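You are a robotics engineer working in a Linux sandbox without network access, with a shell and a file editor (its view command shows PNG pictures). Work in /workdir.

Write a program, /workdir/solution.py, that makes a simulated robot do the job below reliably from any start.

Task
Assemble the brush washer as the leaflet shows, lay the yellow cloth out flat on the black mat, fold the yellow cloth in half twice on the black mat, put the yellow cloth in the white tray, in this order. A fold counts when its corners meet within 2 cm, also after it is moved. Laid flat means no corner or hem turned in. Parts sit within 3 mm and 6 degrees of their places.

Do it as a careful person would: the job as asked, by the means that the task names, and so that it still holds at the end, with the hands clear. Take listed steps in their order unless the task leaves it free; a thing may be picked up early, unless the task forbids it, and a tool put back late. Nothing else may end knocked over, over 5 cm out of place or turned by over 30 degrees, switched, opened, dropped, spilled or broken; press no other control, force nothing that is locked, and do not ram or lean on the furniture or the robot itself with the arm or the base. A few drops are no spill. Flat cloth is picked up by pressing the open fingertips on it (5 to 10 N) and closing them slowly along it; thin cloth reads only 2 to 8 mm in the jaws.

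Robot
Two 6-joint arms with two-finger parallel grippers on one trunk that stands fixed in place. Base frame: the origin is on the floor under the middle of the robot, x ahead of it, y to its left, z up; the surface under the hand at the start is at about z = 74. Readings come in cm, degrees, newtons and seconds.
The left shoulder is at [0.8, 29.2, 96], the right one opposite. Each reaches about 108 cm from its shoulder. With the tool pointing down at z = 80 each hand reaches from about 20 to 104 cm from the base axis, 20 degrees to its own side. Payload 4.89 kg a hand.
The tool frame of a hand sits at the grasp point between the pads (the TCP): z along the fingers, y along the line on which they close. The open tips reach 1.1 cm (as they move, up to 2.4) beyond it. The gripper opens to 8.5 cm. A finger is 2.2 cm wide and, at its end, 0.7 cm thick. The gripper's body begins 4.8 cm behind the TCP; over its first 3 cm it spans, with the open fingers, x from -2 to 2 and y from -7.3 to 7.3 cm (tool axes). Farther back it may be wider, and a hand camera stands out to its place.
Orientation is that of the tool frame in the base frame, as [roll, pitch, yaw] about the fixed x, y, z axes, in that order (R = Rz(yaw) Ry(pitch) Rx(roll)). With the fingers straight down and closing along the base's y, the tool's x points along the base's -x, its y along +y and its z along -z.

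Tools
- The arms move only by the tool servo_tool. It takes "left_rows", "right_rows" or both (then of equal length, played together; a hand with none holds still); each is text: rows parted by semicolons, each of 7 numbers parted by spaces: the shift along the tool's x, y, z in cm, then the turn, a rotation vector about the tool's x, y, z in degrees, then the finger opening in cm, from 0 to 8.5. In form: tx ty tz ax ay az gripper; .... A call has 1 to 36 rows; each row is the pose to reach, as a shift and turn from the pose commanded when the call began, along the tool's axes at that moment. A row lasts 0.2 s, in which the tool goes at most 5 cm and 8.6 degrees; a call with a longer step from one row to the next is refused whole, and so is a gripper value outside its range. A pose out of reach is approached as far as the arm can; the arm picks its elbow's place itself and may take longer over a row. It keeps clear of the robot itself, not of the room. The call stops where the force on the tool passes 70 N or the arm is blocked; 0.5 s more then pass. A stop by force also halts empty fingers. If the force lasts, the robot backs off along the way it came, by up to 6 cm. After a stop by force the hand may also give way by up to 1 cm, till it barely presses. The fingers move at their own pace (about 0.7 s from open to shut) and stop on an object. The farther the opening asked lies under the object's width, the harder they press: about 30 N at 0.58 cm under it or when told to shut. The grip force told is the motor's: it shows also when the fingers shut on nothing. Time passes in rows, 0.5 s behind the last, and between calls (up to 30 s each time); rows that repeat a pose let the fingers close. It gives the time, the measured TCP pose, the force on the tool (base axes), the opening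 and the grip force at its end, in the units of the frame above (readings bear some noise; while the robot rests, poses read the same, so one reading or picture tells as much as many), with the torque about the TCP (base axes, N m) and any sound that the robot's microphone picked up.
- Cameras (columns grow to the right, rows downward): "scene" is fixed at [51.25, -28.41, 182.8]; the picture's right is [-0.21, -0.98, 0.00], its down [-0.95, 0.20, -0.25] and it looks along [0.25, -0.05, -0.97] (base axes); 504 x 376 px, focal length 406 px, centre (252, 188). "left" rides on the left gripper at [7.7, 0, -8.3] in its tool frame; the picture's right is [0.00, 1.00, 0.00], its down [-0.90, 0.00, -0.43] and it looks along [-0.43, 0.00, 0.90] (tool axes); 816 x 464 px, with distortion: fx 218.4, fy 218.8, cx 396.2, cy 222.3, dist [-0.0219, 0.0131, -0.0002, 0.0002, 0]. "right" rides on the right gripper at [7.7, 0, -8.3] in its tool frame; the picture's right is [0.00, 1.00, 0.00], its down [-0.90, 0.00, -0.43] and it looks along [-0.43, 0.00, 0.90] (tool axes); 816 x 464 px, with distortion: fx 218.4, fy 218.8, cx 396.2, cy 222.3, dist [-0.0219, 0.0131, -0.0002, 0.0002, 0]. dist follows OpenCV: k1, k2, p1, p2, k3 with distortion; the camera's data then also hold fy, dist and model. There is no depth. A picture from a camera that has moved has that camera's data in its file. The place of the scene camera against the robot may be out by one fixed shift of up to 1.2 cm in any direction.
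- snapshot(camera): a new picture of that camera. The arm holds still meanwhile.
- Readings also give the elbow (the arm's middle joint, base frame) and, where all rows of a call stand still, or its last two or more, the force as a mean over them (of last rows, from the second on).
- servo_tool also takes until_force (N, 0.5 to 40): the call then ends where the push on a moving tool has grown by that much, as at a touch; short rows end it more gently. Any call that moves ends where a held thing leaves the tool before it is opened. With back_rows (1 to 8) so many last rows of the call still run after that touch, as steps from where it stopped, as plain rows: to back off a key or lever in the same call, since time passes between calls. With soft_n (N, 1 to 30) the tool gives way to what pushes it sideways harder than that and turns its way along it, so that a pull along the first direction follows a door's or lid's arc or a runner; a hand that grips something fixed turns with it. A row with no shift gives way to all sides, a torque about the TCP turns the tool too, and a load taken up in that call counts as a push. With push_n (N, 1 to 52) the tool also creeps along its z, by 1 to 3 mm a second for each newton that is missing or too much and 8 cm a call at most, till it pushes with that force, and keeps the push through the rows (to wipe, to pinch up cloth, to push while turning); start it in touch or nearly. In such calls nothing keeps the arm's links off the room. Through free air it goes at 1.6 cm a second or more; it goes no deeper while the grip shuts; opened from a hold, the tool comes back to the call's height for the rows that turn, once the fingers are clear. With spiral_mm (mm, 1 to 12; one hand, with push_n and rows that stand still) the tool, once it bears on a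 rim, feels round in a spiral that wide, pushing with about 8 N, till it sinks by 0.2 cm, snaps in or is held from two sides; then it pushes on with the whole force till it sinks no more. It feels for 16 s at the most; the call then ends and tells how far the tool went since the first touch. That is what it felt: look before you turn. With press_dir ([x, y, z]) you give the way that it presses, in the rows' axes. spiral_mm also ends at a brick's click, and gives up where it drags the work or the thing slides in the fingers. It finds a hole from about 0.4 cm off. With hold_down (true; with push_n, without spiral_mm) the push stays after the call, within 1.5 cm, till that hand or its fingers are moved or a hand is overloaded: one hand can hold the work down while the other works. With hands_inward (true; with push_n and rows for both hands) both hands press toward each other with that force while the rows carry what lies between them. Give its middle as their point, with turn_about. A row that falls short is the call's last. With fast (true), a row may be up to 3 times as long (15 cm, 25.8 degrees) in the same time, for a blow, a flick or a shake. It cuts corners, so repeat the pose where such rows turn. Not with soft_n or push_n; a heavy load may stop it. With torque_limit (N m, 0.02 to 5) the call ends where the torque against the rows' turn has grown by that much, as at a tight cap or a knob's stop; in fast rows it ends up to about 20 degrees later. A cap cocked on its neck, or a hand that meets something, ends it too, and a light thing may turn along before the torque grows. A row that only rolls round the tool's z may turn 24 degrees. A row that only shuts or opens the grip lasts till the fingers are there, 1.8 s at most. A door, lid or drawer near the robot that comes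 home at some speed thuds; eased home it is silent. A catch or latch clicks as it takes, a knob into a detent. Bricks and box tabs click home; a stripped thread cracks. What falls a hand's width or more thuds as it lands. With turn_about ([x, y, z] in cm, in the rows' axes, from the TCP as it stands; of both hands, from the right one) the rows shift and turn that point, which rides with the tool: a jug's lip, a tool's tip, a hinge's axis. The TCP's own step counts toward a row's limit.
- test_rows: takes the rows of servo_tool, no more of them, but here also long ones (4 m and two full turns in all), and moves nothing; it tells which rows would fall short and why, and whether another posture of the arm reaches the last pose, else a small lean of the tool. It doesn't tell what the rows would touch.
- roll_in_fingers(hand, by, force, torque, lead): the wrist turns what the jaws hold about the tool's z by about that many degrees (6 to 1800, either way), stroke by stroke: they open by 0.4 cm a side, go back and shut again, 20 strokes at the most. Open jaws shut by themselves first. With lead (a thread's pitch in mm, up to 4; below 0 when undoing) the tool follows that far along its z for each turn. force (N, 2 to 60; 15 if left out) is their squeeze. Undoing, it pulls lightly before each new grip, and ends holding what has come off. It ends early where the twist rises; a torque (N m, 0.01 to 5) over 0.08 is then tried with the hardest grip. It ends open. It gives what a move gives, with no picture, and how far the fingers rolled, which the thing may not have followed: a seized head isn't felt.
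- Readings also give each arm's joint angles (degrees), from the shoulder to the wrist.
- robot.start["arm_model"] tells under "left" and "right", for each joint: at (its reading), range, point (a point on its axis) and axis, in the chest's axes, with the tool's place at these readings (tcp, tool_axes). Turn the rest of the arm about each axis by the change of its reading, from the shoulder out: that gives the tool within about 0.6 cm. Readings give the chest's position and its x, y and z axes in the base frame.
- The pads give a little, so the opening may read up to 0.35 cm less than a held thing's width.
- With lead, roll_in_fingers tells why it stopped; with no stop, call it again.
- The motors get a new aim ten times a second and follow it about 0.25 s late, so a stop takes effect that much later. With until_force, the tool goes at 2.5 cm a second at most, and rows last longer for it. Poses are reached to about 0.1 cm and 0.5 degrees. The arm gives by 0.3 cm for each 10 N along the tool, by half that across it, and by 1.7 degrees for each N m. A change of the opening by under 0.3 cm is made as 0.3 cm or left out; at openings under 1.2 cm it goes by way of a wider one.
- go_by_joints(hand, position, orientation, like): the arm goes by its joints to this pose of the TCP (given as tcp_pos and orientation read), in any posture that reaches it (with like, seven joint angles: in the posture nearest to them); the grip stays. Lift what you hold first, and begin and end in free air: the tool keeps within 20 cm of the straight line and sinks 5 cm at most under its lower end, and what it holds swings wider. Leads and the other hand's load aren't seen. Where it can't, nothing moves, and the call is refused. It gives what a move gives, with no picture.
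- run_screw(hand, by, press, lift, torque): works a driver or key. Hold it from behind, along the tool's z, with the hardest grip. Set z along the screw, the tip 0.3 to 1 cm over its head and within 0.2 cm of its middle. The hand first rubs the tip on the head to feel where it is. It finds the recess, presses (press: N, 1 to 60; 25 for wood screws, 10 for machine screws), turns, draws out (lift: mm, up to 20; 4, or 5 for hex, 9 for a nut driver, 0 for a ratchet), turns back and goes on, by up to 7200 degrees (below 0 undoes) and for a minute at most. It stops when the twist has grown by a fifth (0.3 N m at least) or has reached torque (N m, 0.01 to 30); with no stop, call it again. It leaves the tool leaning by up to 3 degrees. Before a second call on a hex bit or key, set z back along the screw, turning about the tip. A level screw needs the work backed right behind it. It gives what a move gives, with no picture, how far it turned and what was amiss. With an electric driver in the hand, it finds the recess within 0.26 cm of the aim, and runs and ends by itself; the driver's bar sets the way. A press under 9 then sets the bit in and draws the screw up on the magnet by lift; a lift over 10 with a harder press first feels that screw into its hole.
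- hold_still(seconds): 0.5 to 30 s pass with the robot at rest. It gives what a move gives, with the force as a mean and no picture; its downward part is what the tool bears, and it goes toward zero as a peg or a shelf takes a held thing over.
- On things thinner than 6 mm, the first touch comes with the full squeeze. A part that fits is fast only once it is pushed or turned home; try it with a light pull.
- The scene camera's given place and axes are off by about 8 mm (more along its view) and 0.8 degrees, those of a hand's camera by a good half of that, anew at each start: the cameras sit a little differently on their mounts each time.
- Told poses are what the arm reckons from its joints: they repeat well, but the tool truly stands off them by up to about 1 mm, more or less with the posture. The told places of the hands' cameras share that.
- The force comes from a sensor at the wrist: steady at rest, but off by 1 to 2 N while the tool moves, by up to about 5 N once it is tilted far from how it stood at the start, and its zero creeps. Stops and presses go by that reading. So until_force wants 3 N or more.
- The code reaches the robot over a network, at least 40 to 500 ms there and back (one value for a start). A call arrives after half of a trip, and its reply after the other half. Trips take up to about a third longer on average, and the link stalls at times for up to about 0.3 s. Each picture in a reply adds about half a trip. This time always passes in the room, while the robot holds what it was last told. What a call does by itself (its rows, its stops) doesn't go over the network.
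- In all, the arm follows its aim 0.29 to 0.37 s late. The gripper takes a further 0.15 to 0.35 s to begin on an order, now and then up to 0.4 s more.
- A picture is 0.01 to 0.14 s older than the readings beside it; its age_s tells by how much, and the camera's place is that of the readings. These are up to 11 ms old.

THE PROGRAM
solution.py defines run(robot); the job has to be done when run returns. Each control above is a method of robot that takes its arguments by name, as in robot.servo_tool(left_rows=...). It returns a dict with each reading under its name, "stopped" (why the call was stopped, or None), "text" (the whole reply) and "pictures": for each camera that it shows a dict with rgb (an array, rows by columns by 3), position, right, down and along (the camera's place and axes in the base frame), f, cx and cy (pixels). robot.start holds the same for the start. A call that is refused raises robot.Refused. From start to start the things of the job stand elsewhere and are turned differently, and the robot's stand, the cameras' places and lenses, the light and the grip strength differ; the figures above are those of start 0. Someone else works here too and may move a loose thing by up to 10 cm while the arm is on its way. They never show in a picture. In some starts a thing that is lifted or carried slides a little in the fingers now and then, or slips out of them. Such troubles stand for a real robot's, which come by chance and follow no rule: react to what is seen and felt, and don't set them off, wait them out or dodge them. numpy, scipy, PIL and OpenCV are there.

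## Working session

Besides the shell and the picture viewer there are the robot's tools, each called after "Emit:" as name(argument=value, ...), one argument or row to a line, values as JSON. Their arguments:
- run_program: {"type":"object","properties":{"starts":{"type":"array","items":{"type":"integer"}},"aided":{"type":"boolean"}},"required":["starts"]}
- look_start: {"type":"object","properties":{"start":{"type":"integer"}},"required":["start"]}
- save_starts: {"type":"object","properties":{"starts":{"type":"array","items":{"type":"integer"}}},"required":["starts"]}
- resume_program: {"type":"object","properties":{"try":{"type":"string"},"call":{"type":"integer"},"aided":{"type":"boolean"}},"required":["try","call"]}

Start 0 reads:
time_s: 0.0
left_tcp_pos: [55.59, 7.56, 109.0]
left_orientation: [180.0, 0.0, 180.0]
left_ft_force: [0.0, 0.0, 0.0]
left_moment: [0.0, 0.0, 0.0]
left_grip_width: 8.51
left_grasp_force: 0.0
left_joint angles: [21.9, 13.4, 0.0, 82.6, 96.0, 90.0, 22.0]
left_elbow: [14.89, 37.69, 137.31]
right_tcp_pos: [55.55, -46.67, 100.59]
right_orientation: [180.0, 0.0, 180.0]
right_ft_force: [0.0, 0.0, 0.0]
right_moment: [0.0, 0.0, 0.0]
right_grip_width: 8.51
right_grasp_force: 0.1
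right_joint angles: [-21.0, 1.6, 0.0, 108.9, 110.5, 90.0, -21.0]
right_elbow: [7.4, -41.8, 138.5]
chest position: [0.01, 0.01, 96.0]
chest axes: [[1.0, 0.0, 0.0], [0.0, 1.0, 0.0], [0.0, 0.0, 1.0]]
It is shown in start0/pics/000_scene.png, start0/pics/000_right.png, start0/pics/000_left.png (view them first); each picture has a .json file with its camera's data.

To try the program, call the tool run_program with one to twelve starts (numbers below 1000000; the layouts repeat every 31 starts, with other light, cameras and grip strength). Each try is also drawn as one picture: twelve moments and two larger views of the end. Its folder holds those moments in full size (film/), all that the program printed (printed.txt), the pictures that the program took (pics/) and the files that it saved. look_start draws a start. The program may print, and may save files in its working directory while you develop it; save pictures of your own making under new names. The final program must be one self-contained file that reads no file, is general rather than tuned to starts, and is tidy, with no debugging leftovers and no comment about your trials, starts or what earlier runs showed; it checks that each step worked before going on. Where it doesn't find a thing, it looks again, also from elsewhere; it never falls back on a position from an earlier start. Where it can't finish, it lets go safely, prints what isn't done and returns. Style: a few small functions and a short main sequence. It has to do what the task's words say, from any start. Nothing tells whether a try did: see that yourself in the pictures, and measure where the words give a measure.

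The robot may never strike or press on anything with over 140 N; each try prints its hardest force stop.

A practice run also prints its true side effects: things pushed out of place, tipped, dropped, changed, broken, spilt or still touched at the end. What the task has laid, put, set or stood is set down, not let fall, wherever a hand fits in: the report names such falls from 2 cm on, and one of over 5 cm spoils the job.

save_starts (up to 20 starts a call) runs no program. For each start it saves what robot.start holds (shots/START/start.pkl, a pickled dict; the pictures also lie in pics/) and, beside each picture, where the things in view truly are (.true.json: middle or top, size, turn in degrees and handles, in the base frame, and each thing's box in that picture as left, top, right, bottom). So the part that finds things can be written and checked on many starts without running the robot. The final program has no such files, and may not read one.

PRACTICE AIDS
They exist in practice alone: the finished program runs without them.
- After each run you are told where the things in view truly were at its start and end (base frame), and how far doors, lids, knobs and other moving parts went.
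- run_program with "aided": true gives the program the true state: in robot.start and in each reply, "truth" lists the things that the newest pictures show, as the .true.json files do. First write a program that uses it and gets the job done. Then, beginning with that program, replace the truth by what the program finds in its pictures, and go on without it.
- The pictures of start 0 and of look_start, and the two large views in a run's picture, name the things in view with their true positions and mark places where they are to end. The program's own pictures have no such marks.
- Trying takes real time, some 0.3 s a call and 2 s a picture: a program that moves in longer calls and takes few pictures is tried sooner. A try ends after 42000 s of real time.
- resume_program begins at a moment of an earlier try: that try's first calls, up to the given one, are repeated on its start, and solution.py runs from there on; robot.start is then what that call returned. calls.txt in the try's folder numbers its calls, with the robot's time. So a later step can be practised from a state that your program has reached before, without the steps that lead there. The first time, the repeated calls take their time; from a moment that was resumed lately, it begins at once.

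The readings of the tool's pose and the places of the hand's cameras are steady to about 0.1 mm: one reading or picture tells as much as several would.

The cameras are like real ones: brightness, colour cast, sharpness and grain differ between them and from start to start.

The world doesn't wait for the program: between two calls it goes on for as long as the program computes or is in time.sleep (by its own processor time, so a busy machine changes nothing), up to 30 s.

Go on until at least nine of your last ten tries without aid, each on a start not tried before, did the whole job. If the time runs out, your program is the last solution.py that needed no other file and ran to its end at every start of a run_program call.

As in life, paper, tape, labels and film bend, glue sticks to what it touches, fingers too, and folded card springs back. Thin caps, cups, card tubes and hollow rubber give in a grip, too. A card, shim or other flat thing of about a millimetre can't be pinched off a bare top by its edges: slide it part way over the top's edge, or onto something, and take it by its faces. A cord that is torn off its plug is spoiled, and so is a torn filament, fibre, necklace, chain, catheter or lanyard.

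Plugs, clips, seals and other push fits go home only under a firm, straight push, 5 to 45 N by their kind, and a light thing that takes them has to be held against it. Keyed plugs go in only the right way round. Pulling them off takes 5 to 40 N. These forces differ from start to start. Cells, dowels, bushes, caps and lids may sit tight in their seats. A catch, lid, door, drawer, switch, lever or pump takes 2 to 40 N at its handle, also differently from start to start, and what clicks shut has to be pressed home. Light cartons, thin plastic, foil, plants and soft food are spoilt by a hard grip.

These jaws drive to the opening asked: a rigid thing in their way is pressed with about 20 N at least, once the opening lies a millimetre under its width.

```bash
cd /workdir; ls -laR . | head -50; cat start0/pics/*.json; nproc; free -g; python3 -c "import cv2, scipy, numpy; print(cv2.__version__, scipy.__version__, numpy.__version__)"
```

```text
.:
total 16
drwxr-xr-x  4 agent agent 4096 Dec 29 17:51 .
drwxr-xr-x 22 root  root  4096 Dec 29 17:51 ..
drwxr-xr-x  2 agent agent 4096 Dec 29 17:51 pics
drwxr-xr-x  3 agent agent 4096 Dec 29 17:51 start0

./pics:
total 8
drwxr-xr-x 2 agent agent 4096 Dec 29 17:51 .
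drwxr-xr-x 4 agent agent 4096 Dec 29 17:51 ..

./start0:
total 12
drwxr-xr-x 3 agent agent 4096 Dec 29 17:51 .
drwxr-xr-x 4 agent agent 4096 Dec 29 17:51 ..
drwxr-xr-x 2 agent agent 4096 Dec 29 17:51 pics

./start0/pics:
total 1304
drwxr-xr-x 2 agent agent   4096 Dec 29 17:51 .
drwxr-xr-x 3 agent agent   4096 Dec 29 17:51 ..
-rw-r--r-- 1 agent agent    273 Jan  1  1970 000_left.json
-rw-r--r-- 1 agent agent 496172 Jan  1  1970 000_left.png
-rw-r--r-- 1 agent agent    274 Jan  1  1970 000_right.json
-rw-r--r-- 1 agent agent 536462 Jan  1  1970 000_right.png
-rw-r--r-- 1 agent agent    197 Jan  1  1970 000_scene.json
-rw-r--r-- 1 agent agent 276258 Jan  1  1970 000_scene.png
{"position": [47.98, 7.61, 117.27], "right": [-0.0003, 1.0, -0.0011], "down": [0.9026, 0.0008, 0.4304], "along": [0.4304, -0.0009, -0.9026], "f": 218.4, "cx": 396.2, "cy": 222.3, "fy": 218.8, "dist": [-0.0219, 0.0131, -0.0002, 0.0002, 0], "model": "radial", "age_s": 0.041}{"position": [47.81, -46.79, 108.91], "right": [0.0011, 1.0, -0.0004], "down": [0.9022, -0.0007, 0.4313], "along": [0.4313, -0.0009, -0.9022], "f": 218.4, "cx": 396.2, "cy": 222.3, "fy": 218.8, "dist": [-0.0219, 0.0131, -0.0002, 0.0002, 0], "model": "radial", "age_s": 0.05}{"position": [51.25, -28.41, 182.8], "right": [-0.2115, -0.9774, 0.0], "down": [-0.9456, 0.2046, -0.2528], "along": [0.2471, -0.0535, -0.9675], "f": 406.2, "cx": 252.0, "cy": 188.0, "age_s": 0.053}2
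               total        used        free      shared  buff/cache   available
Mem:               3           0           3           0           0           3
Swap:              0           0           0
4.12.0 1.16.1 2.3.5
```

View /workdir/start0/pics/000_scene.png

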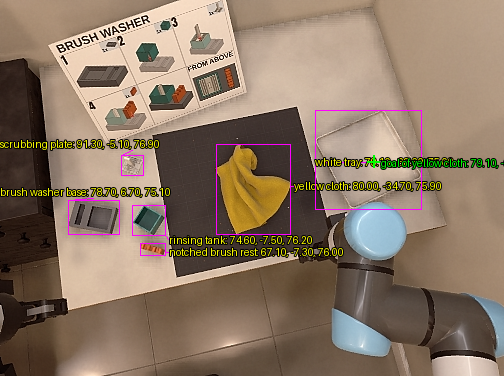

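View /workdir/start0/pics/000_right.png

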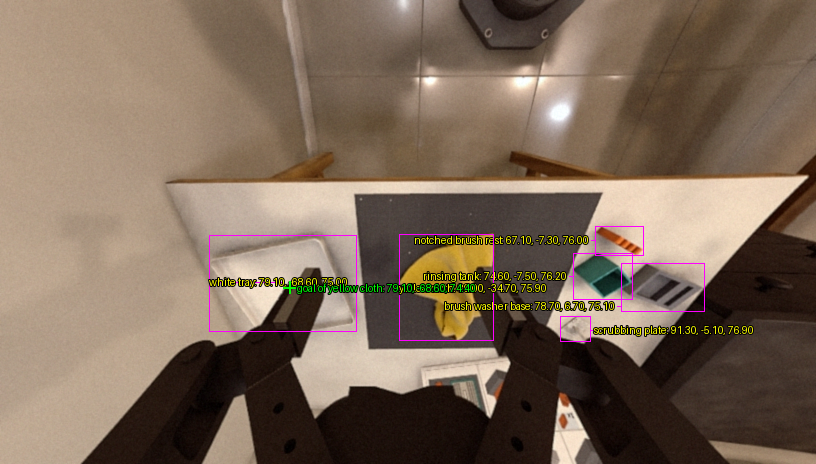

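View /workdir/start0/pics/000_left.png

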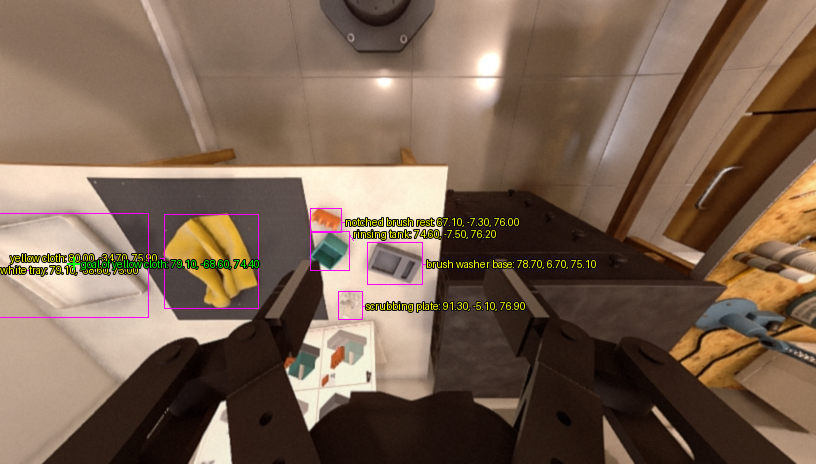

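Emit:
save_starts(
  starts=[0,1,2,3,4,5,6,7,8,9,10,11,12,13,14,15,16,17,18,19],
)

```text
shots/0: start.pkl, pics/000_scene.true.json, pics/000_right.true.json, pics/000_left.true.json
shots/1: start.pkl, pics/000_scene.true.json, pics/000_right.true.json, pics/000_left.true.json
shots/2: start.pkl, pics/000_scene.true.json, pics/000_right.true.json, pics/000_left.true.json
shots/3: start.pkl, pics/000_scene.true.json, pics/000_right.true.json, pics/000_left.true.json
shots/4: start.pkl, pics/000_scene.true.json, pics/000_right.true.json, pics/000_left.true.json
shots/5: start.pkl, pics/000_scene.true.json, pics/000_right.true.json, pics/000_left.true.json
shots/6: start.pkl, pics/000_scene.true.json, pics/000_right.true.json, pics/000_left.true.json
shots/7: start.pkl, pics/000_scene.true.json, pics/000_right.true.json, pics/000_left.true.json
shots/8: start.pkl, pics/000_scene.true.json, pics/000_right.true.json, pics/000_left.true.json
shots/9: start.pkl, pics/000_scene.true.json, pics/000_right.true.json, pics/000_left.true.json
shots/10: start.pkl, pics/000_scene.true.json, pics/000_right.true.json, pics/000_left.true.json
shots/11: start.pkl, pics/000_scene.true.json, pics/000_right.true.json, pics/000_left.true.json
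shots/12: start.pkl, pics/000_scene.true.json, pics/000_right.true.json, pics/000_left.true.json
shots/13: start.pkl, pics/000_scene.true.json, pics/000_right.true.json, pics/000_left.true.json
shots/14: start.pkl, pics/000_scene.true.json, pics/000_right.true.json, pics/000_left.true.json
shots/15: start.pkl, pics/000_scene.true.json, pics/000_right.true.json, pics/000_left.true.json
shots/16: start.pkl, pics/000_scene.true.json, pics/000_right.true.json, pics/000_left.true.json
shots/17: start.pkl, pics/000_scene.true.json, pics/000_right.true.json, pics/000_left.true.json
shots/18: start.pkl, pics/000_scene.true.json, pics/000_right.true.json, pics/000_left.true.json
shots/19: start.pkl, pics/000_scene.true.json, pics/000_right.true.json, pics/000_left.true.json
```

Emit:
save_starts(
  starts=[20,21,22,23,24,25,26,27,28,29,30],
)

```text
shots/20: start.pkl, pics/000_scene.true.json, pics/000_right.true.json, pics/000_left.true.json
shots/21: start.pkl, pics/000_scene.true.json, pics/000_right.true.json, pics/000_left.true.json
shots/22: start.pkl, pics/000_scene.true.json, pics/000_right.true.json, pics/000_left.true.json
shots/23: start.pkl, pics/000_scene.true.json, pics/000_right.true.json, pics/000_left.true.json
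shots/24: start.pkl, pics/000_scene.true.json, pics/000_right.true.json, pics/000_left.true.json
shots/25: start.pkl, pics/000_scene.true.json, pics/000_right.true.json, pics/000_left.true.json
shots/26: start.pkl, pics/000_scene.true.json, pics/000_right.true.json, pics/000_left.true.json
shots/27: start.pkl, pics/000_scene.true.json, pics/000_right.true.json, pics/000_left.true.json
shots/28: start.pkl, pics/000_scene.true.json, pics/000_right.true.json, pics/000_left.true.json
shots/29: start.pkl, pics/000_scene.true.json, pics/000_right.true.json, pics/000_left.true.json
shots/30: start.pkl, pics/000_scene.true.json, pics/000_right.true.json, pics/000_left.true.json
```

```bash
cd /workdir; ls shots/0 shots/0/pics; cat shots/0/pics/000_scene.true.json; python3 -c "
import pickle
s=pickle.load(open('shots/0/start.pkl','rb'))
for k,v in s.items():
    if k=='pictures':
        for c,p in v.items(): print(c,{a:(b if a!='rgb' else b.shape) for a,b in p.items()})
    else: print(k,repr(v))
"
```

```text
shots/0:
pics
start.pkl

shots/0/pics:
000_left.json
000_left.png
000_left.true.json
000_right.json
000_right.png
000_right.true.json
000_scene.json
000_scene.png
000_scene.true.json
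{"time_s": 0.0, "things": [{"name": "brush washer base", "centre": [78.7, 6.7, 75.1], "size": [11.0, 6.8, 2.2], "yaw": 68.0, "tilt": 0, "foot_top_z": [74.0, 76.2], "box": [68, 200, 119, 234]}, {"name": "rinsing tank", "centre": [74.6, -7.5, 76.2], "size": [5.4, 5.4, 4.4], "yaw": -132.0, "tilt": 0, "foot_top_z": [74.0, 78.4], "box": [132, 205, 165, 235]}, {"name": "scrubbing plate", "centre": [91.3, -5.1, 76.9], "size": [4.6, 4.6, 5.8], "yaw": 149.0, "tilt": 0, "foot_top_z": [74.0, 79.8], "box": [121, 155, 143, 175]}, {"name": "notched brush rest", "centre": [67.1, -7.3, 76.0], "size": [1.4, 5.4, 4.1], "yaw": -28.0, "tilt": 0, "foot_top_z": [74.0, 78.1], "box": [140, 243, 165, 255]}, {"name": "yellow cloth", "centre": [80.0, -34.7, 75.9], "corners": [[85.3, -27.4, 75.1], [66.5, -29.0, 74.3], [76.5, -46.1, 75.4], [89.5, -35.7, 77.1]], "top_z": 80.2, "own_corners": [[78.6, -31.5, 74.5], [85.7, -35.6, 74.3], [76.1, -45.2, 74.3], [66.5, -29.0, 74.3]], "lies_open": 0.32, "box": [216, 144, 290, 234]}, {"name": "black mat", "top": [78.8, -32.7, 74.2], "size": [42.0, 40.0], "yaw": -90.0}, {"name": "white tray", "top": [79.1, -68.6, 74.4], "size": [21.2, 21.2], "yaw": -78.0}, {"name": "white tray", "centre": [79.1, -68.6, 75.0], "size": [22.0, 22.0, 2.0], "yaw": -78.0, "tilt": 0, "foot_top_z": [74.0, 76.0], "box": [315, 110, 421, 209]}]}stopped None
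text 'time_s: 0.0\nleft_tcp_pos: [55.59, 7.56, 109.0]\nleft_orientation: [180.0, 0.0, 180.0]\nleft_ft_force: [0.0, 0.0, 0.0]\nleft_moment: [0.0, 0.0, 0.0]\nleft_grip_width: 8.51\nleft_grasp_force: 0.0\nleft_joint angles: [21.9, 13.4, 0.0, 82.6, 96.0, 90.0, 22.0]\nleft_elbow: [14.89, 37.69, 137.31]\nright_tcp_pos: [55.55, -46.67, 100.59]\nright_orientation: [180.0, 0.0, 180.0]\nright_ft_force: [0.0, 0.0, 0.0]\nright_moment: [0.0, 0.0, 0.0]\nright_grip_width: 8.51\nright_grasp_force: 0.1\nright_joint angles: [-21.0, 1.6, 0.0, 108.9, 110.5, 90.0, -21.0]\nright_elbow: [7.4, -41.8, 138.5]\nchest position: [0.01, 0.01, 96.0]\nchest axes: [[1.0, 0.0, 0.0], [0.0, 1.0, 0.0], [0.0, 0.0, 1.0]]'
time_s 0.0
left_tcp_pos [55.59, 7.56, 109.0]
left_orientation [180.0, 0.0, 180.0]
left_ft_force [0.0, 0.0, 0.0]
left_moment [0.0, 0.0, 0.0]
left_grip_width 8.51
left_grasp_force 0.0
left_joint angles [21.9, 13.4, 0.0, 82.6, 96.0, 90.0, 22.0]
left_elbow [14.89, 37.69, 137.31]
right_tcp_pos [55.55, -46.67, 100.59]
right_orientation [180.0, 0.0, 180.0]
right_ft_force [0.0, 0.0, 0.0]
right_moment [0.0, 0.0, 0.0]
right_grip_width 8.51
right_grasp_force 0.1
right_joint angles [-21.0, 1.6, 0.0, 108.9, 110.5, 90.0, -21.0]
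right_elbow [7.4, -41.8, 138.5]
chest position [0.01, 0.01, 96.0]
chest axes [[1.0, 0.0, 0.0], [0.0, 1.0, 0.0], [0.0, 0.0, 1.0]]
scene {'position': array([ 51.25, -28.41, 182.8 ]), 'right': array([-0.2115, -0.9774,  0.    ]), 'down': array([-0.9456,  0.2046, -0.2528]), 'along': array([ 0.2471, -0.0535, -0.9675]), 'f': 406.2, 'cx': 252.0, 'cy': 188.0, 'age_s': 0.053, 'rgb': (376, 504, 3)}
right {'position': array([ 47.81, -46.79, 108.91]), 'right': array([ 1.1e-03,  1.0e+00, -4.0e-04]), 'down': array([ 9.022e-01, -7.000e-04,  4.313e-01]), 'along': array([ 4.313e-01, -9.000e-04, -9.022e-01]), 'f': 218.4, 'cx': 396.2, 'cy': 222.3, 'fy': 218.8, 'dist': array([-0.0219,  0.0131, -0.0002,  0.0002,  0.    ]), 'model': 'radial', 'age_s': 0.05, 'rgb': (464, 816, 3)}
left {'position': array([ 47.98,   7.61, 117.27]), 'right': array([-3.0e-04,  1.0e+00, -1.1e-03]), 'down': array([9.026e-01, 8.000e-04, 4.304e-01]), 'along': array([ 4.304e-01, -9.000e-04, -9.026e-01]), 'f': 218.4, 'cx': 396.2, 'cy': 222.3, 'fy': 218.8, 'dist': array([-0.0219,  0.0131, -0.0002,  0.0002,  0.    ]), 'model': 'radial', 'age_s': 0.041, 'rgb': (464, 816, 3)}
arm_model {'left': {'at': [21.95, 13.45, 0.0, 82.59, 96.01, 89.96, 21.97], 'range': [[-170.0, 170.0], [-95.0, 112.0], [0.0, 0.0], [2.0, 164.0], [-66.0, 273.0], [-170.0, 170.0], [-175.0, 175.0]], 'point': [[6.0, 42.0, 0.0], [0.84, 29.2, 0.0], [0.84, 29.2, 0.0], [14.91, 37.66, 41.33], [51.06, 23.09, 37.21], [46.32, 11.31, 37.21], [55.59, 7.57, 27.21]], 'axis': [[0.0, 0.0, -1.0], [0.3737, 0.9275, 0.0], [0.0, 0.0, 0.0], [0.3737, 0.9275, 0.0], [-0.3737, -0.9275, 0.0], [0.9275, -0.3737, -0.0004], [0.0006, 0.0004, 1.0]], 'slides': [False, False, False, False, False, False, False], 'tcp': [55.58, 7.56, 13.01], 'tool_axes': [[-1.0, -0.0004, 0.0006], [-0.0004, 1.0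, -0.0004], [-0.0006, -0.0004, -1.0]]}, 'right': {'at': [-21.03, 1.6, 0.0, 108.87, 110.5, 89.97, -20.99], 'range': [[-170.0, 170.0], [-95.0, 112.0], [0.0, 0.0], [2.0, 164.0], [-66.0, 273.0], [-170.0, 170.0], [-175.0, 175.0]], 'point': [[6.0, -42.0, 0.0], [10.95, -29.12, 0.0], [10.95, -29.12, 0.0], [7.36, -41.77, 42.48], [41.64, -54.95, 28.78], [46.2, -43.09, 28.78], [55.54, -46.68, 18.78]], 'axis': [[0.0, 0.0, 1.0], [0.3588, 0.9334, 0.0], [0.0, 0.0, 0.0], [0.3588, 0.9334, 0.0], [-0.3588, -0.9334, 0.0], [-0.9334, 0.3588, -0.0006], [0.0007, 0.0003, -1.0]], 'slides': [False, False, False, False, False, False, False], 'tcp': [55.55, -46.68, 4.58], 'tool_axes': [[-1.0, 0.0006, -0.0007], [0.0006, 1.0, 0.0003], [0.0007, 0.0003, -1.0]]}}
```

```bash
cd /workdir; mkdir -p viz; cat > summ.py <<'E'
import pickle, json, numpy as np, cv2
for i in range(31):
    s=pickle.load(open(f'shots/{i}/start.pkl','rb'))
    th={}
    for c in ['scene','left','right']:
        for t in json.load(open(f'shots/{i}/pics/000_{c}.true.json'))['things']:
            th.setdefault(t['name']+('T' if 'top' in t else ''),t)
    print(i,'L',s['left_tcp_pos'],'R',s['right_tcp_pos'],'cam',s['scene']['position'],s['scene']['f'],s['left']['f'],s['left']['rgb'].shape, s['scene']['rgb'].shape)
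    for k,t in th.items():
        if 'cloth' in k: print('   ',k,t['centre'],t['top_z'],t['own_corners'],t['lies_open'])
        else: print('   ',k,t.get('centre',t.get('top')),t['size'],t['yaw'],t.get('tilt'))
E
python3 summ.py | head -150
python3 -c "
import pickle,cv2,numpy as np
for g in range(4):
    ims=[]
    for i in range(g*9,g*9+9):
        if i>30: ims.append(np.zeros((376,504,3),np.uint8));continue
        s=pickle.load(open(f'shots/{i}/start.pkl','rb'))
        im=cv2.resize(s['scene']['rgb'][:,:,::-1].copy(),(504,376)); cv2.putText(im,str(i),(5,25),0,0.9,(0,255,0),2); ims.append(im)
    cv2.imwrite(f'viz/scenes{g}.png',np.vstack([np.hstack(ims[k*3:k*3+3]) for k in range(3)]))
"
```

```text
Traceback (most recent call last):
  File "/workdir/summ.py", line 8, in <module>
    print(i,'L',s['left_tcp_pos'],'R',s['right_tcp_pos'],'cam',s['scene']['position'],s['scene']['f'],s['left']['f'],s['left']['rgb'].shape, s['scene']['rgb'].shape)
                                                               ~^^^^^^^^^
KeyError: 'scene'
Traceback (most recent call last):
  File "<string>", line 8, in <module>
    im=cv2.resize(s['scene']['rgb'][:,:,::-1].copy(),(504,376)); cv2.putText(im,str(i),(5,25),0,0.9,(0,255,0),2); ims.append(im)
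                  ~^^^^^^^^^
KeyError: 'scene'
```

View /workdir/viz/scenes0.png

```text
The path /workdir/viz/scenes0.png does not exist. Please provide a valid path.
```

```bash
cd /workdir; sed -i "s/s\['scene'\]/s['pictures']['scene']/g; s/s\['left'\]/s['pictures']['left']/g" summ.py; python3 summ.py | head -130
python3 -c "
import pickle,cv2,numpy as np
for g in range(4):
    ims=[]
    for i in range(g*9,g*9+9):
        if i>30: ims.append(np.zeros((376,504,3),np.uint8));continue
        s=pickle.load(open(f'shots/{i}/start.pkl','rb'))
        im=cv2.resize(s['pictures']['scene']['rgb'][:,:,::-1].copy(),(504,376)); cv2.putText(im,str(i),(5,25),0,0.9,(0,255,0),2); ims.append(im)
    cv2.imwrite(f'viz/scenes{g}.png',np.vstack([np.hstack(ims[k*3:k*3+3]) for k in range(3)]))
"
```

```text
0 L [55.59, 7.56, 109.0] R [55.55, -46.67, 100.59] cam [ 51.25 -28.41 182.8 ] 406.2 218.4 (464, 816, 3) (376, 504, 3)
    brush washer base [78.7, 6.7, 75.1] [11.0, 6.8, 2.2] 68.0 0
    rinsing tank [74.6, -7.5, 76.2] [5.4, 5.4, 4.4] -132.0 0
    scrubbing plate [91.3, -5.1, 76.9] [4.6, 4.6, 5.8] 149.0 0
    notched brush rest [67.1, -7.3, 76.0] [1.4, 5.4, 4.1] -28.0 0
    yellow cloth [80.0, -34.7, 75.9] 80.2 [[78.6, -31.5, 74.5], [85.7, -35.6, 74.3], [76.1, -45.2, 74.3], [66.5, -29.0, 74.3]] 0.32
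    black matT [78.8, -32.7, 74.2] [42.0, 40.0] -90.0 None
    white trayT [79.1, -68.6, 74.4] [21.2, 21.2] -78.0 None
    white tray [79.1, -68.6, 75.0] [22.0, 22.0, 2.0] -78.0 0
1 L [55.37, 8.7, 108.29] R [54.51, -36.67, 104.55] cam [ 53.85 -37.35 183.13] 491.8 218.4 (464, 816, 3) (376, 504, 3)
    brush washer base [81.8, -10.2, 75.3] [11.0, 6.8, 2.2] -105.0 1
    rinsing tank [83.9, 9.5, 76.2] [5.4, 5.4, 4.4] 6.0 0
    scrubbing plate [72.1, -5.3, 76.9] [4.6, 4.6, 5.8] 167.0 0
    notched brush rest [61.6, -3.2, 76.0] [1.4, 5.4, 4.1] -53.0 0
    yellow cloth [82.5, -33.6, 76.0] 80.0 [[81.2, -30.6, 74.3], [87.9, -34.4, 74.3], [78.0, -44.2, 74.3], [69.1, -27.6, 74.4]] 0.31
    black matT [78.8, -32.7, 74.2] [42.0, 40.0] -90.0 None
    white trayT [79.1, -69.6, 74.4] [21.2, 21.2] -86.0 None
2 L [55.23, 9.47, 104.83] R [50.33, -39.41, 105.34] cam [ 54.75 -14.36 182.19] 395.4 218.4 (464, 816, 3) (376, 504, 3)
    brush washer base [77.4, -1.0, 75.1] [11.0, 6.8, 2.2] 80.0 0
    rinsing tank [97.3, 5.1, 76.2] [5.4, 5.4, 4.4] -111.0 0
    scrubbing plate [90.2, -3.6, 76.9] [4.6, 4.6, 5.8] -139.0 0
    notched brush rest [63.1, 2.0, 76.0] [1.4, 5.4, 4.1] 159.0 0
    yellow cloth [76.8, -36.0, 76.1] 80.9 [[78.8, -34.5, 74.3], [85.7, -38.9, 74.3], [68.5, -42.4, 74.3], [68.2, -25.2, 74.4]] 0.28
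    black matT [78.8, -32.7, 74.2] [42.0, 40.0] -90.0 None
    white trayT [81.1, -69.1, 74.4] [21.2, 21.2] -96.0 None
3 L [54.78, 11.9, 105.27] R [47.46, -45.64, 107.45] cam [ 50.46 -26.27 183.94] 414.5 218.4 (464, 816, 3) (376, 504, 3)
    brush washer base [79.3, -4.2, 75.1] [11.0, 6.8, 2.2] 172.0 0
    rinsing tank [77.7, 6.8, 76.2] [5.4, 5.4, 4.4] 46.0 0
    scrubbing plate [96.3, -2.1, 76.9] [4.6, 4.6, 5.8] -111.0 0
    notched brush rest [63.7, -6.1, 76.0] [1.4, 5.4, 4.1] 18.0 0
    yellow cloth [75.8, -39.8, 75.8] 79.7 [[77.2, -36.4, 74.3], [82.3, -41.8, 74.3], [69.0, -48.9, 74.3], [64.2, -30.6, 74.3]] 0.29
    black matT [78.8, -32.7, 74.2] [42.0, 40.0] -90.0 None
    white trayT [77.0, -70.5, 74.4] [21.2, 21.2] -90.0 None
4 L [55.88, 58.81, 99.16] R [56.71, -42.7, 100.44] cam [ 50.54  -1.75 204.65] 493.0 218.4 (464, 816, 3) (376, 504, 3)
    brush washer base [95.9, -5.4, 75.1] [11.0, 6.8, 2.2] 36.0 0
    rinsing tank [74.0, -1.4, 76.2] [5.4, 5.4, 4.4] 67.0 0
    scrubbing plate [89.9, 7.4, 76.9] [4.6, 4.6, 5.8] -108.0 0
    notched brush rest [61.6, 4.5, 76.0] [1.4, 5.4, 4.1] 134.0 0
    yellow cloth [77.4, -35.5, 75.9] 80.0 [[77.7, -32.4, 74.3], [82.9, -37.8, 74.3], [68.5, -41.6, 74.3], [68.2, -24.4, 74.4]] 0.31
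    black matT [78.8, -32.7, 74.2] [42.0, 40.0] -90.0 None
    white trayT [81.1, -68.4, 74.4] [21.2, 21.2] -83.0 None
    sepia wash bottle cap [76.2, 82.3, 82.2] [2.0, 2.0, 1.8] -89.0 0
    grey paint bottle cap [74.1, 85.5, 84.5] [2.9, 2.9, 1.6] -84.0 0
    sepia wash bottle [76.2, 82.3, 79.4] [2.3, 2.3, 6.8] -89.0 0
    thin dark resin sliver [65.3, 86.7, 76.1] [2.7, 0.3, 0.2] -60.0 0
    grey paint bottle [74.1, 85.5, 80.5] [3.8, 3.8, 9.0] -84.0 0
    green paintbrush [58.5, 89.8, 76.3] [19.7, 0.6, 0.6] -62.0 0
    black paint bottle cap [71.5, 91.9, 82.3] [2.0, 2.0, 1.6] 94.0 0
    black paint bottle [71.5, 91.9, 79.4] [2.2, 2.2, 6.8] 94.0 0
    yellow flat paintbrush [76.7, 87.1, 76.5] [15.0, 0.9, 0.9] 156.0 1
5 L [55.54, 7.42, 108.63] R [50.77, -34.02, 107.87] cam [ 48.03 -40.76 181.6 ] 370.7 218.4 (464, 816, 3) (376, 504, 3)
    brush washer base [75.8, 0.3, 75.1] [11.0, 6.8, 2.2] -98.0 0
    rinsing tank [90.1, -5.8, 76.2] [5.4, 5.4, 4.4] 172.0 0
    scrubbing plate [86.3, 2.5, 76.9] [4.6, 4.6, 5.8] 32.0 0
    notched brush rest [67.0, -9.0, 76.0] [1.4, 5.4, 4.1] 32.0 0
    yellow cloth [79.9, -30.8, 76.1] 80.3 [[78.8, -29.0, 74.4], [85.9, -30.5, 74.3], [75.7, -41.0, 74.3], [66.5, -25.4, 74.3]] 0.32
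    black matT [78.8, -32.7, 74.2] [42.0, 40.0] -90.0 None
    white trayT [70.3, -69.5, 74.4] [21.2, 21.2] -90.0 None
6 L [54.78, 11.76, 105.54] R [55.85, -49.9, 99.02] cam [ 47.97 -36.97 184.35] 436.8 218.4 (464, 816, 3) (376, 504, 3)
    brush washer base [78.7, 4.7, 75.1] [11.0, 6.8, 2.2] 57.0 0
    rinsing tank [72.9, -10.4, 76.3] [5.4, 5.4, 4.4] -130.0 2
    scrubbing plate [65.7, 0.1, 76.9] [4.6, 4.6, 5.8] -42.0 0
    notched brush rest [94.6, -1.1, 76.0] [1.4, 5.4, 4.1] 25.0 0
    yellow cloth [75.8, -28.9, 76.0] 80.4 [[78.2, -25.5, 74.3], [81.0, -32.3, 74.3], [66.4, -36.9, 74.3], [67.7, -15.9, 74.5]] 0.36
    black matT [78.8, -32.7, 74.2] [42.0, 40.0] -90.0 None
    white trayT [78.5, -69.9, 74.4] [21.2, 21.2] -84.0 None
    white tray [78.5, -69.9, 75.0] [22.0, 22.0, 2.0] -84.0 0
7 L [43.66, 52.74, 101.45] R [51.98, -31.47, 108.88] cam [ 50.55 -30.19 205.68] 516.5 218.4 (464, 816, 3) (376, 504, 3)
    brush washer base [70.2, 6.0, 75.1] [11.0, 6.8, 2.2] -58.0 0
    rinsing tank [71.9, -8.5, 76.3] [5.4, 5.4, 4.4] 53.0 2
    scrubbing plate [83.2, 10.5, 76.9] [4.6, 4.6, 5.8] -110.0 0
    notched brush rest [93.4, 10.0, 76.0] [1.4, 5.4, 4.1] 156.0 0
    yellow cloth [77.8, -33.6, 75.7] 80.1 [[80.1, -30.9, 74.3], [82.9, -37.5, 74.3], [67.6, -39.9, 74.3], [69.0, -22.3, 74.5]] 0.3
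    black matT [78.8, -32.7, 74.2] [42.0, 40.0] -90.0 None
    white trayT [84.0, -69.4, 74.4] [21.2, 21.2] -96.0 None
8 L [62.25, 13.62, 102.05] R [46.14, -41.3, 104.32] cam [ 39.97 -34.53 182.11] 438.8 218.4 (464, 816, 3) (376, 504, 3)
    brush washer base [90.7, 7.4, 75.1] [11.0, 6.8, 2.2] 47.0 0
    rinsing tank [84.6, -5.4, 76.2] [5.4, 5.4, 4.4] 118.0 0
    scrubbing plate [71.2, 8.2, 76.9] [4.6, 4.6, 5.8] 12.0 0
    notched brush rest [71.6, -7.3, 76.0] [1.4, 5.4, 4.1] 98.0 0
    yellow cloth [82.7, -35.0, 75.7] 80.0 [[83.9, -32.4, 74.7], [89.0, -37.9, 74.3], [74.2, -42.3, 74.3], [73.3, -24.5, 74.4]] 0.3
    black matT [78.8, -32.7, 74.2] [42.0, 40.0] -90.0 None
    white trayT [78.9, -67.7, 74.4] [21.2, 21.2] -88.0 None
9 L [54.69, 12.39, 105.43] R [45.78, -39.68, 102.66] cam [ 39.15 -32.93 178.61] 406.1 218.4 (464, 816, 3) (376, 504, 3)
    brush washer base [77.4, -3.8, 75.1] [11.0, 6.8, 2.2] -89.0 0
    rinsing tank [91.3, 5.7, 76.2] [5.4, 5.4, 4.4] -158.0 0
    scrubbing plate [72.9, 11.0, 76.9] [4.6, 4.6, 5.8] 62.0 0
    notched brush rest [65.9, -4.3, 76.0] [1.4, 5.4, 4.1] 7.0 0
    yellow cloth [75.1, -29.2, 75.9] 79.4 [[77.0, -26.8, 74.3], [80.6, -33.0, 74.3], [64.6, -32.3, 74.3], [66.7, -17.4, 74.5]] 0.26
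    black matT [78.8, -32.7, 74.2] [42.0, 40.0] -90.0 None
    white trayT [78.7, -66.9, 74.4] [21.2, 21.2] -91.0 None
10 L [55.24, 9.42, 102.04] R [56.0, -43.11, 98.8] cam [ 58.69  -2.78 180.59] 340.1 218.4 (464, 816, 3) (376, 504, 3)
    brush washer base [65.8, -6.0, 75.1] [11.0, 6.8, 2.2] 90.0 0
    rinsing tank [83.0, -2.3, 76.2] [5.4, 5.4, 4.4] -106.0 0
    scrubbing plate [95.2, 4.9, 76.9] [4.6, 4.6, 5.8] -68.0 0
    notched brush rest [75.8, 8.2, 76.0] [1.4, 5.4, 4.1] 83.0 0
    yellow cloth [77.4, -27.8, 76.1] 81.4 [[77.7, -25.7, 74.3], [85.7, -29.8, 74.3], [71.3, -37.2, 74.3], [67.0, -18.4, 74.3]] 0.31
    black matT [78.8, -32.7, 74.2] [42.0, 40.0] -90.0 None
    white trayT [82.2, -67.7, 74.4] [21.2, 21.2] -87.0 None
    white tray [82.2, -67.7, 75.0] [22.0, 22.0, 2.0] -87.0 0
11 L [59.72, 11.23, 99.95] R [51.79, -47.34, 106.08] cam [ 43.13 -47.56 218.51] 516.5 218.4 (464, 816, 3) (376, 504, 3)
    brush washer base [71.7, 1.0, 75.1] [11.0, 6.8, 2.2] -94.0 0
    rinsing tank [91.3, 8.8, 76.2] [5.4, 5.4, 4.4] 119.0 0
    scrubbing plate [80.8, 10.0, 76.9] [4.6, 4.6, 5.8] 174.0 0
    notched brush rest [80.1, -5.9, 76.0] [1.4, 5.4, 4.1] -148.0 0
    yellow cloth [77.8, -28.5, 76.3] 80.6 [[80.4, -24.8, 74.5], [82.6, -31.8, 74.3], [67.5, -32.2, 74.3], [71.9, -15.2, 74.3]] 0.32
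    black matT [78.8, -32.7, 74.2] [42.0, 40.0] -90.0 None
    white trayT [84.1, -69.5, 74.4] [21.2, 21.2] -81.0 None
12 L [55.62, 6.87, 106.01] R [51.53, -35.71, 105.1] cam [ 47.54 -37.05 183.46] 421.2 218.4 (464, 816, 3) (376, 504, 3)
    brush washer base [93.7, 2.5, 75.1] [11.0, 6.8, 2.2] 41.0 0
    rinsing tank [90.6, -9.9, 76.3] [5.4, 5.4, 4.4] 65.0 2
    scrubbing plate [75.7, 1.2, 76.9] [4.6, 4.6, 5.8] -109.0 0
    notched brush rest [70.2, -7.9, 76.0] [1.4, 5.4, 4.1] -113.0 0
    yellow cloth [82.4, -30.2, 75.9] 79.9 [[82.5, -29.1, 74.3], [88.1, -33.1, 74.3], [73.4, -36.7, 74.3], [71.9, -20.5, 74.4]] 0.27
    black matT [78.8, -32.7, 74.2] [42.0, 40.0] -90.0 None
    white trayT [80.5, -69.0, 74.4] [21.2, 21.2] -95.0 None
13 L [54.94, 11.02, 106.49] R [60.54, -41.65, 105.68] cam [ 38.92 -24.72 216.18] 516.5 218.4 (464, 816, 3) (376, 504, 3)
    brush washer base [71.6, 2.9, 75.1] [11.0, 6.8, 2.2] 167.0 0
    rinsing tank [95.8, 2.1, 76.2] [5.4, 5.4, 4.4] -77.0 0
    scrubbing plate [79.7, -6.2, 76.9] [4.6, 4.6, 5.8] -69.0 0
    notched brush rest [83.2, 1.7, 76.0] [1.4, 5.4, 4.1] -48.0 0
    yellow cloth [77.7, -30.5, 75.8] 79.9 [[77.1, -28.9, 74.3], [84.1, -30.0, 74.3], [72.6, -41.5, 74.3], [65.3, -22.8, 74.3]] 0.33
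    black matT [78.8, -32.7, 74.2] [42.0, 40.0] -90.0 None
    white trayT [73.1, -67.8, 74.4] [21.2, 21.2] -82.0 None
    white tray [73.1, -67.8, 75.0] [22.0, 22.0, 2.0] -82.0 0
14 L [55.49, 8.06, 103.26] R [45.21, -40.57, 100.0] cam [ 38.52 -49.48 178.48] 363.5 218.4 (464, 816, 3) (376, 504, 3)
    brush washer base [65.7, -6.8, 75.1] [11.0, 6.8, 2.2] 150.0 0
    rinsing tank [89.3, -8.2, 76.2] [5.4, 5.4, 4.4] -153.0 0
    scrubbing plate [80.8, -13.7, 76.9] [4.6, 4.6, 5.8] 180.0 0
    notched brush rest [91.4, 0.2, 76.0] [1.4, 5.4, 4.1] 134.0 0
```

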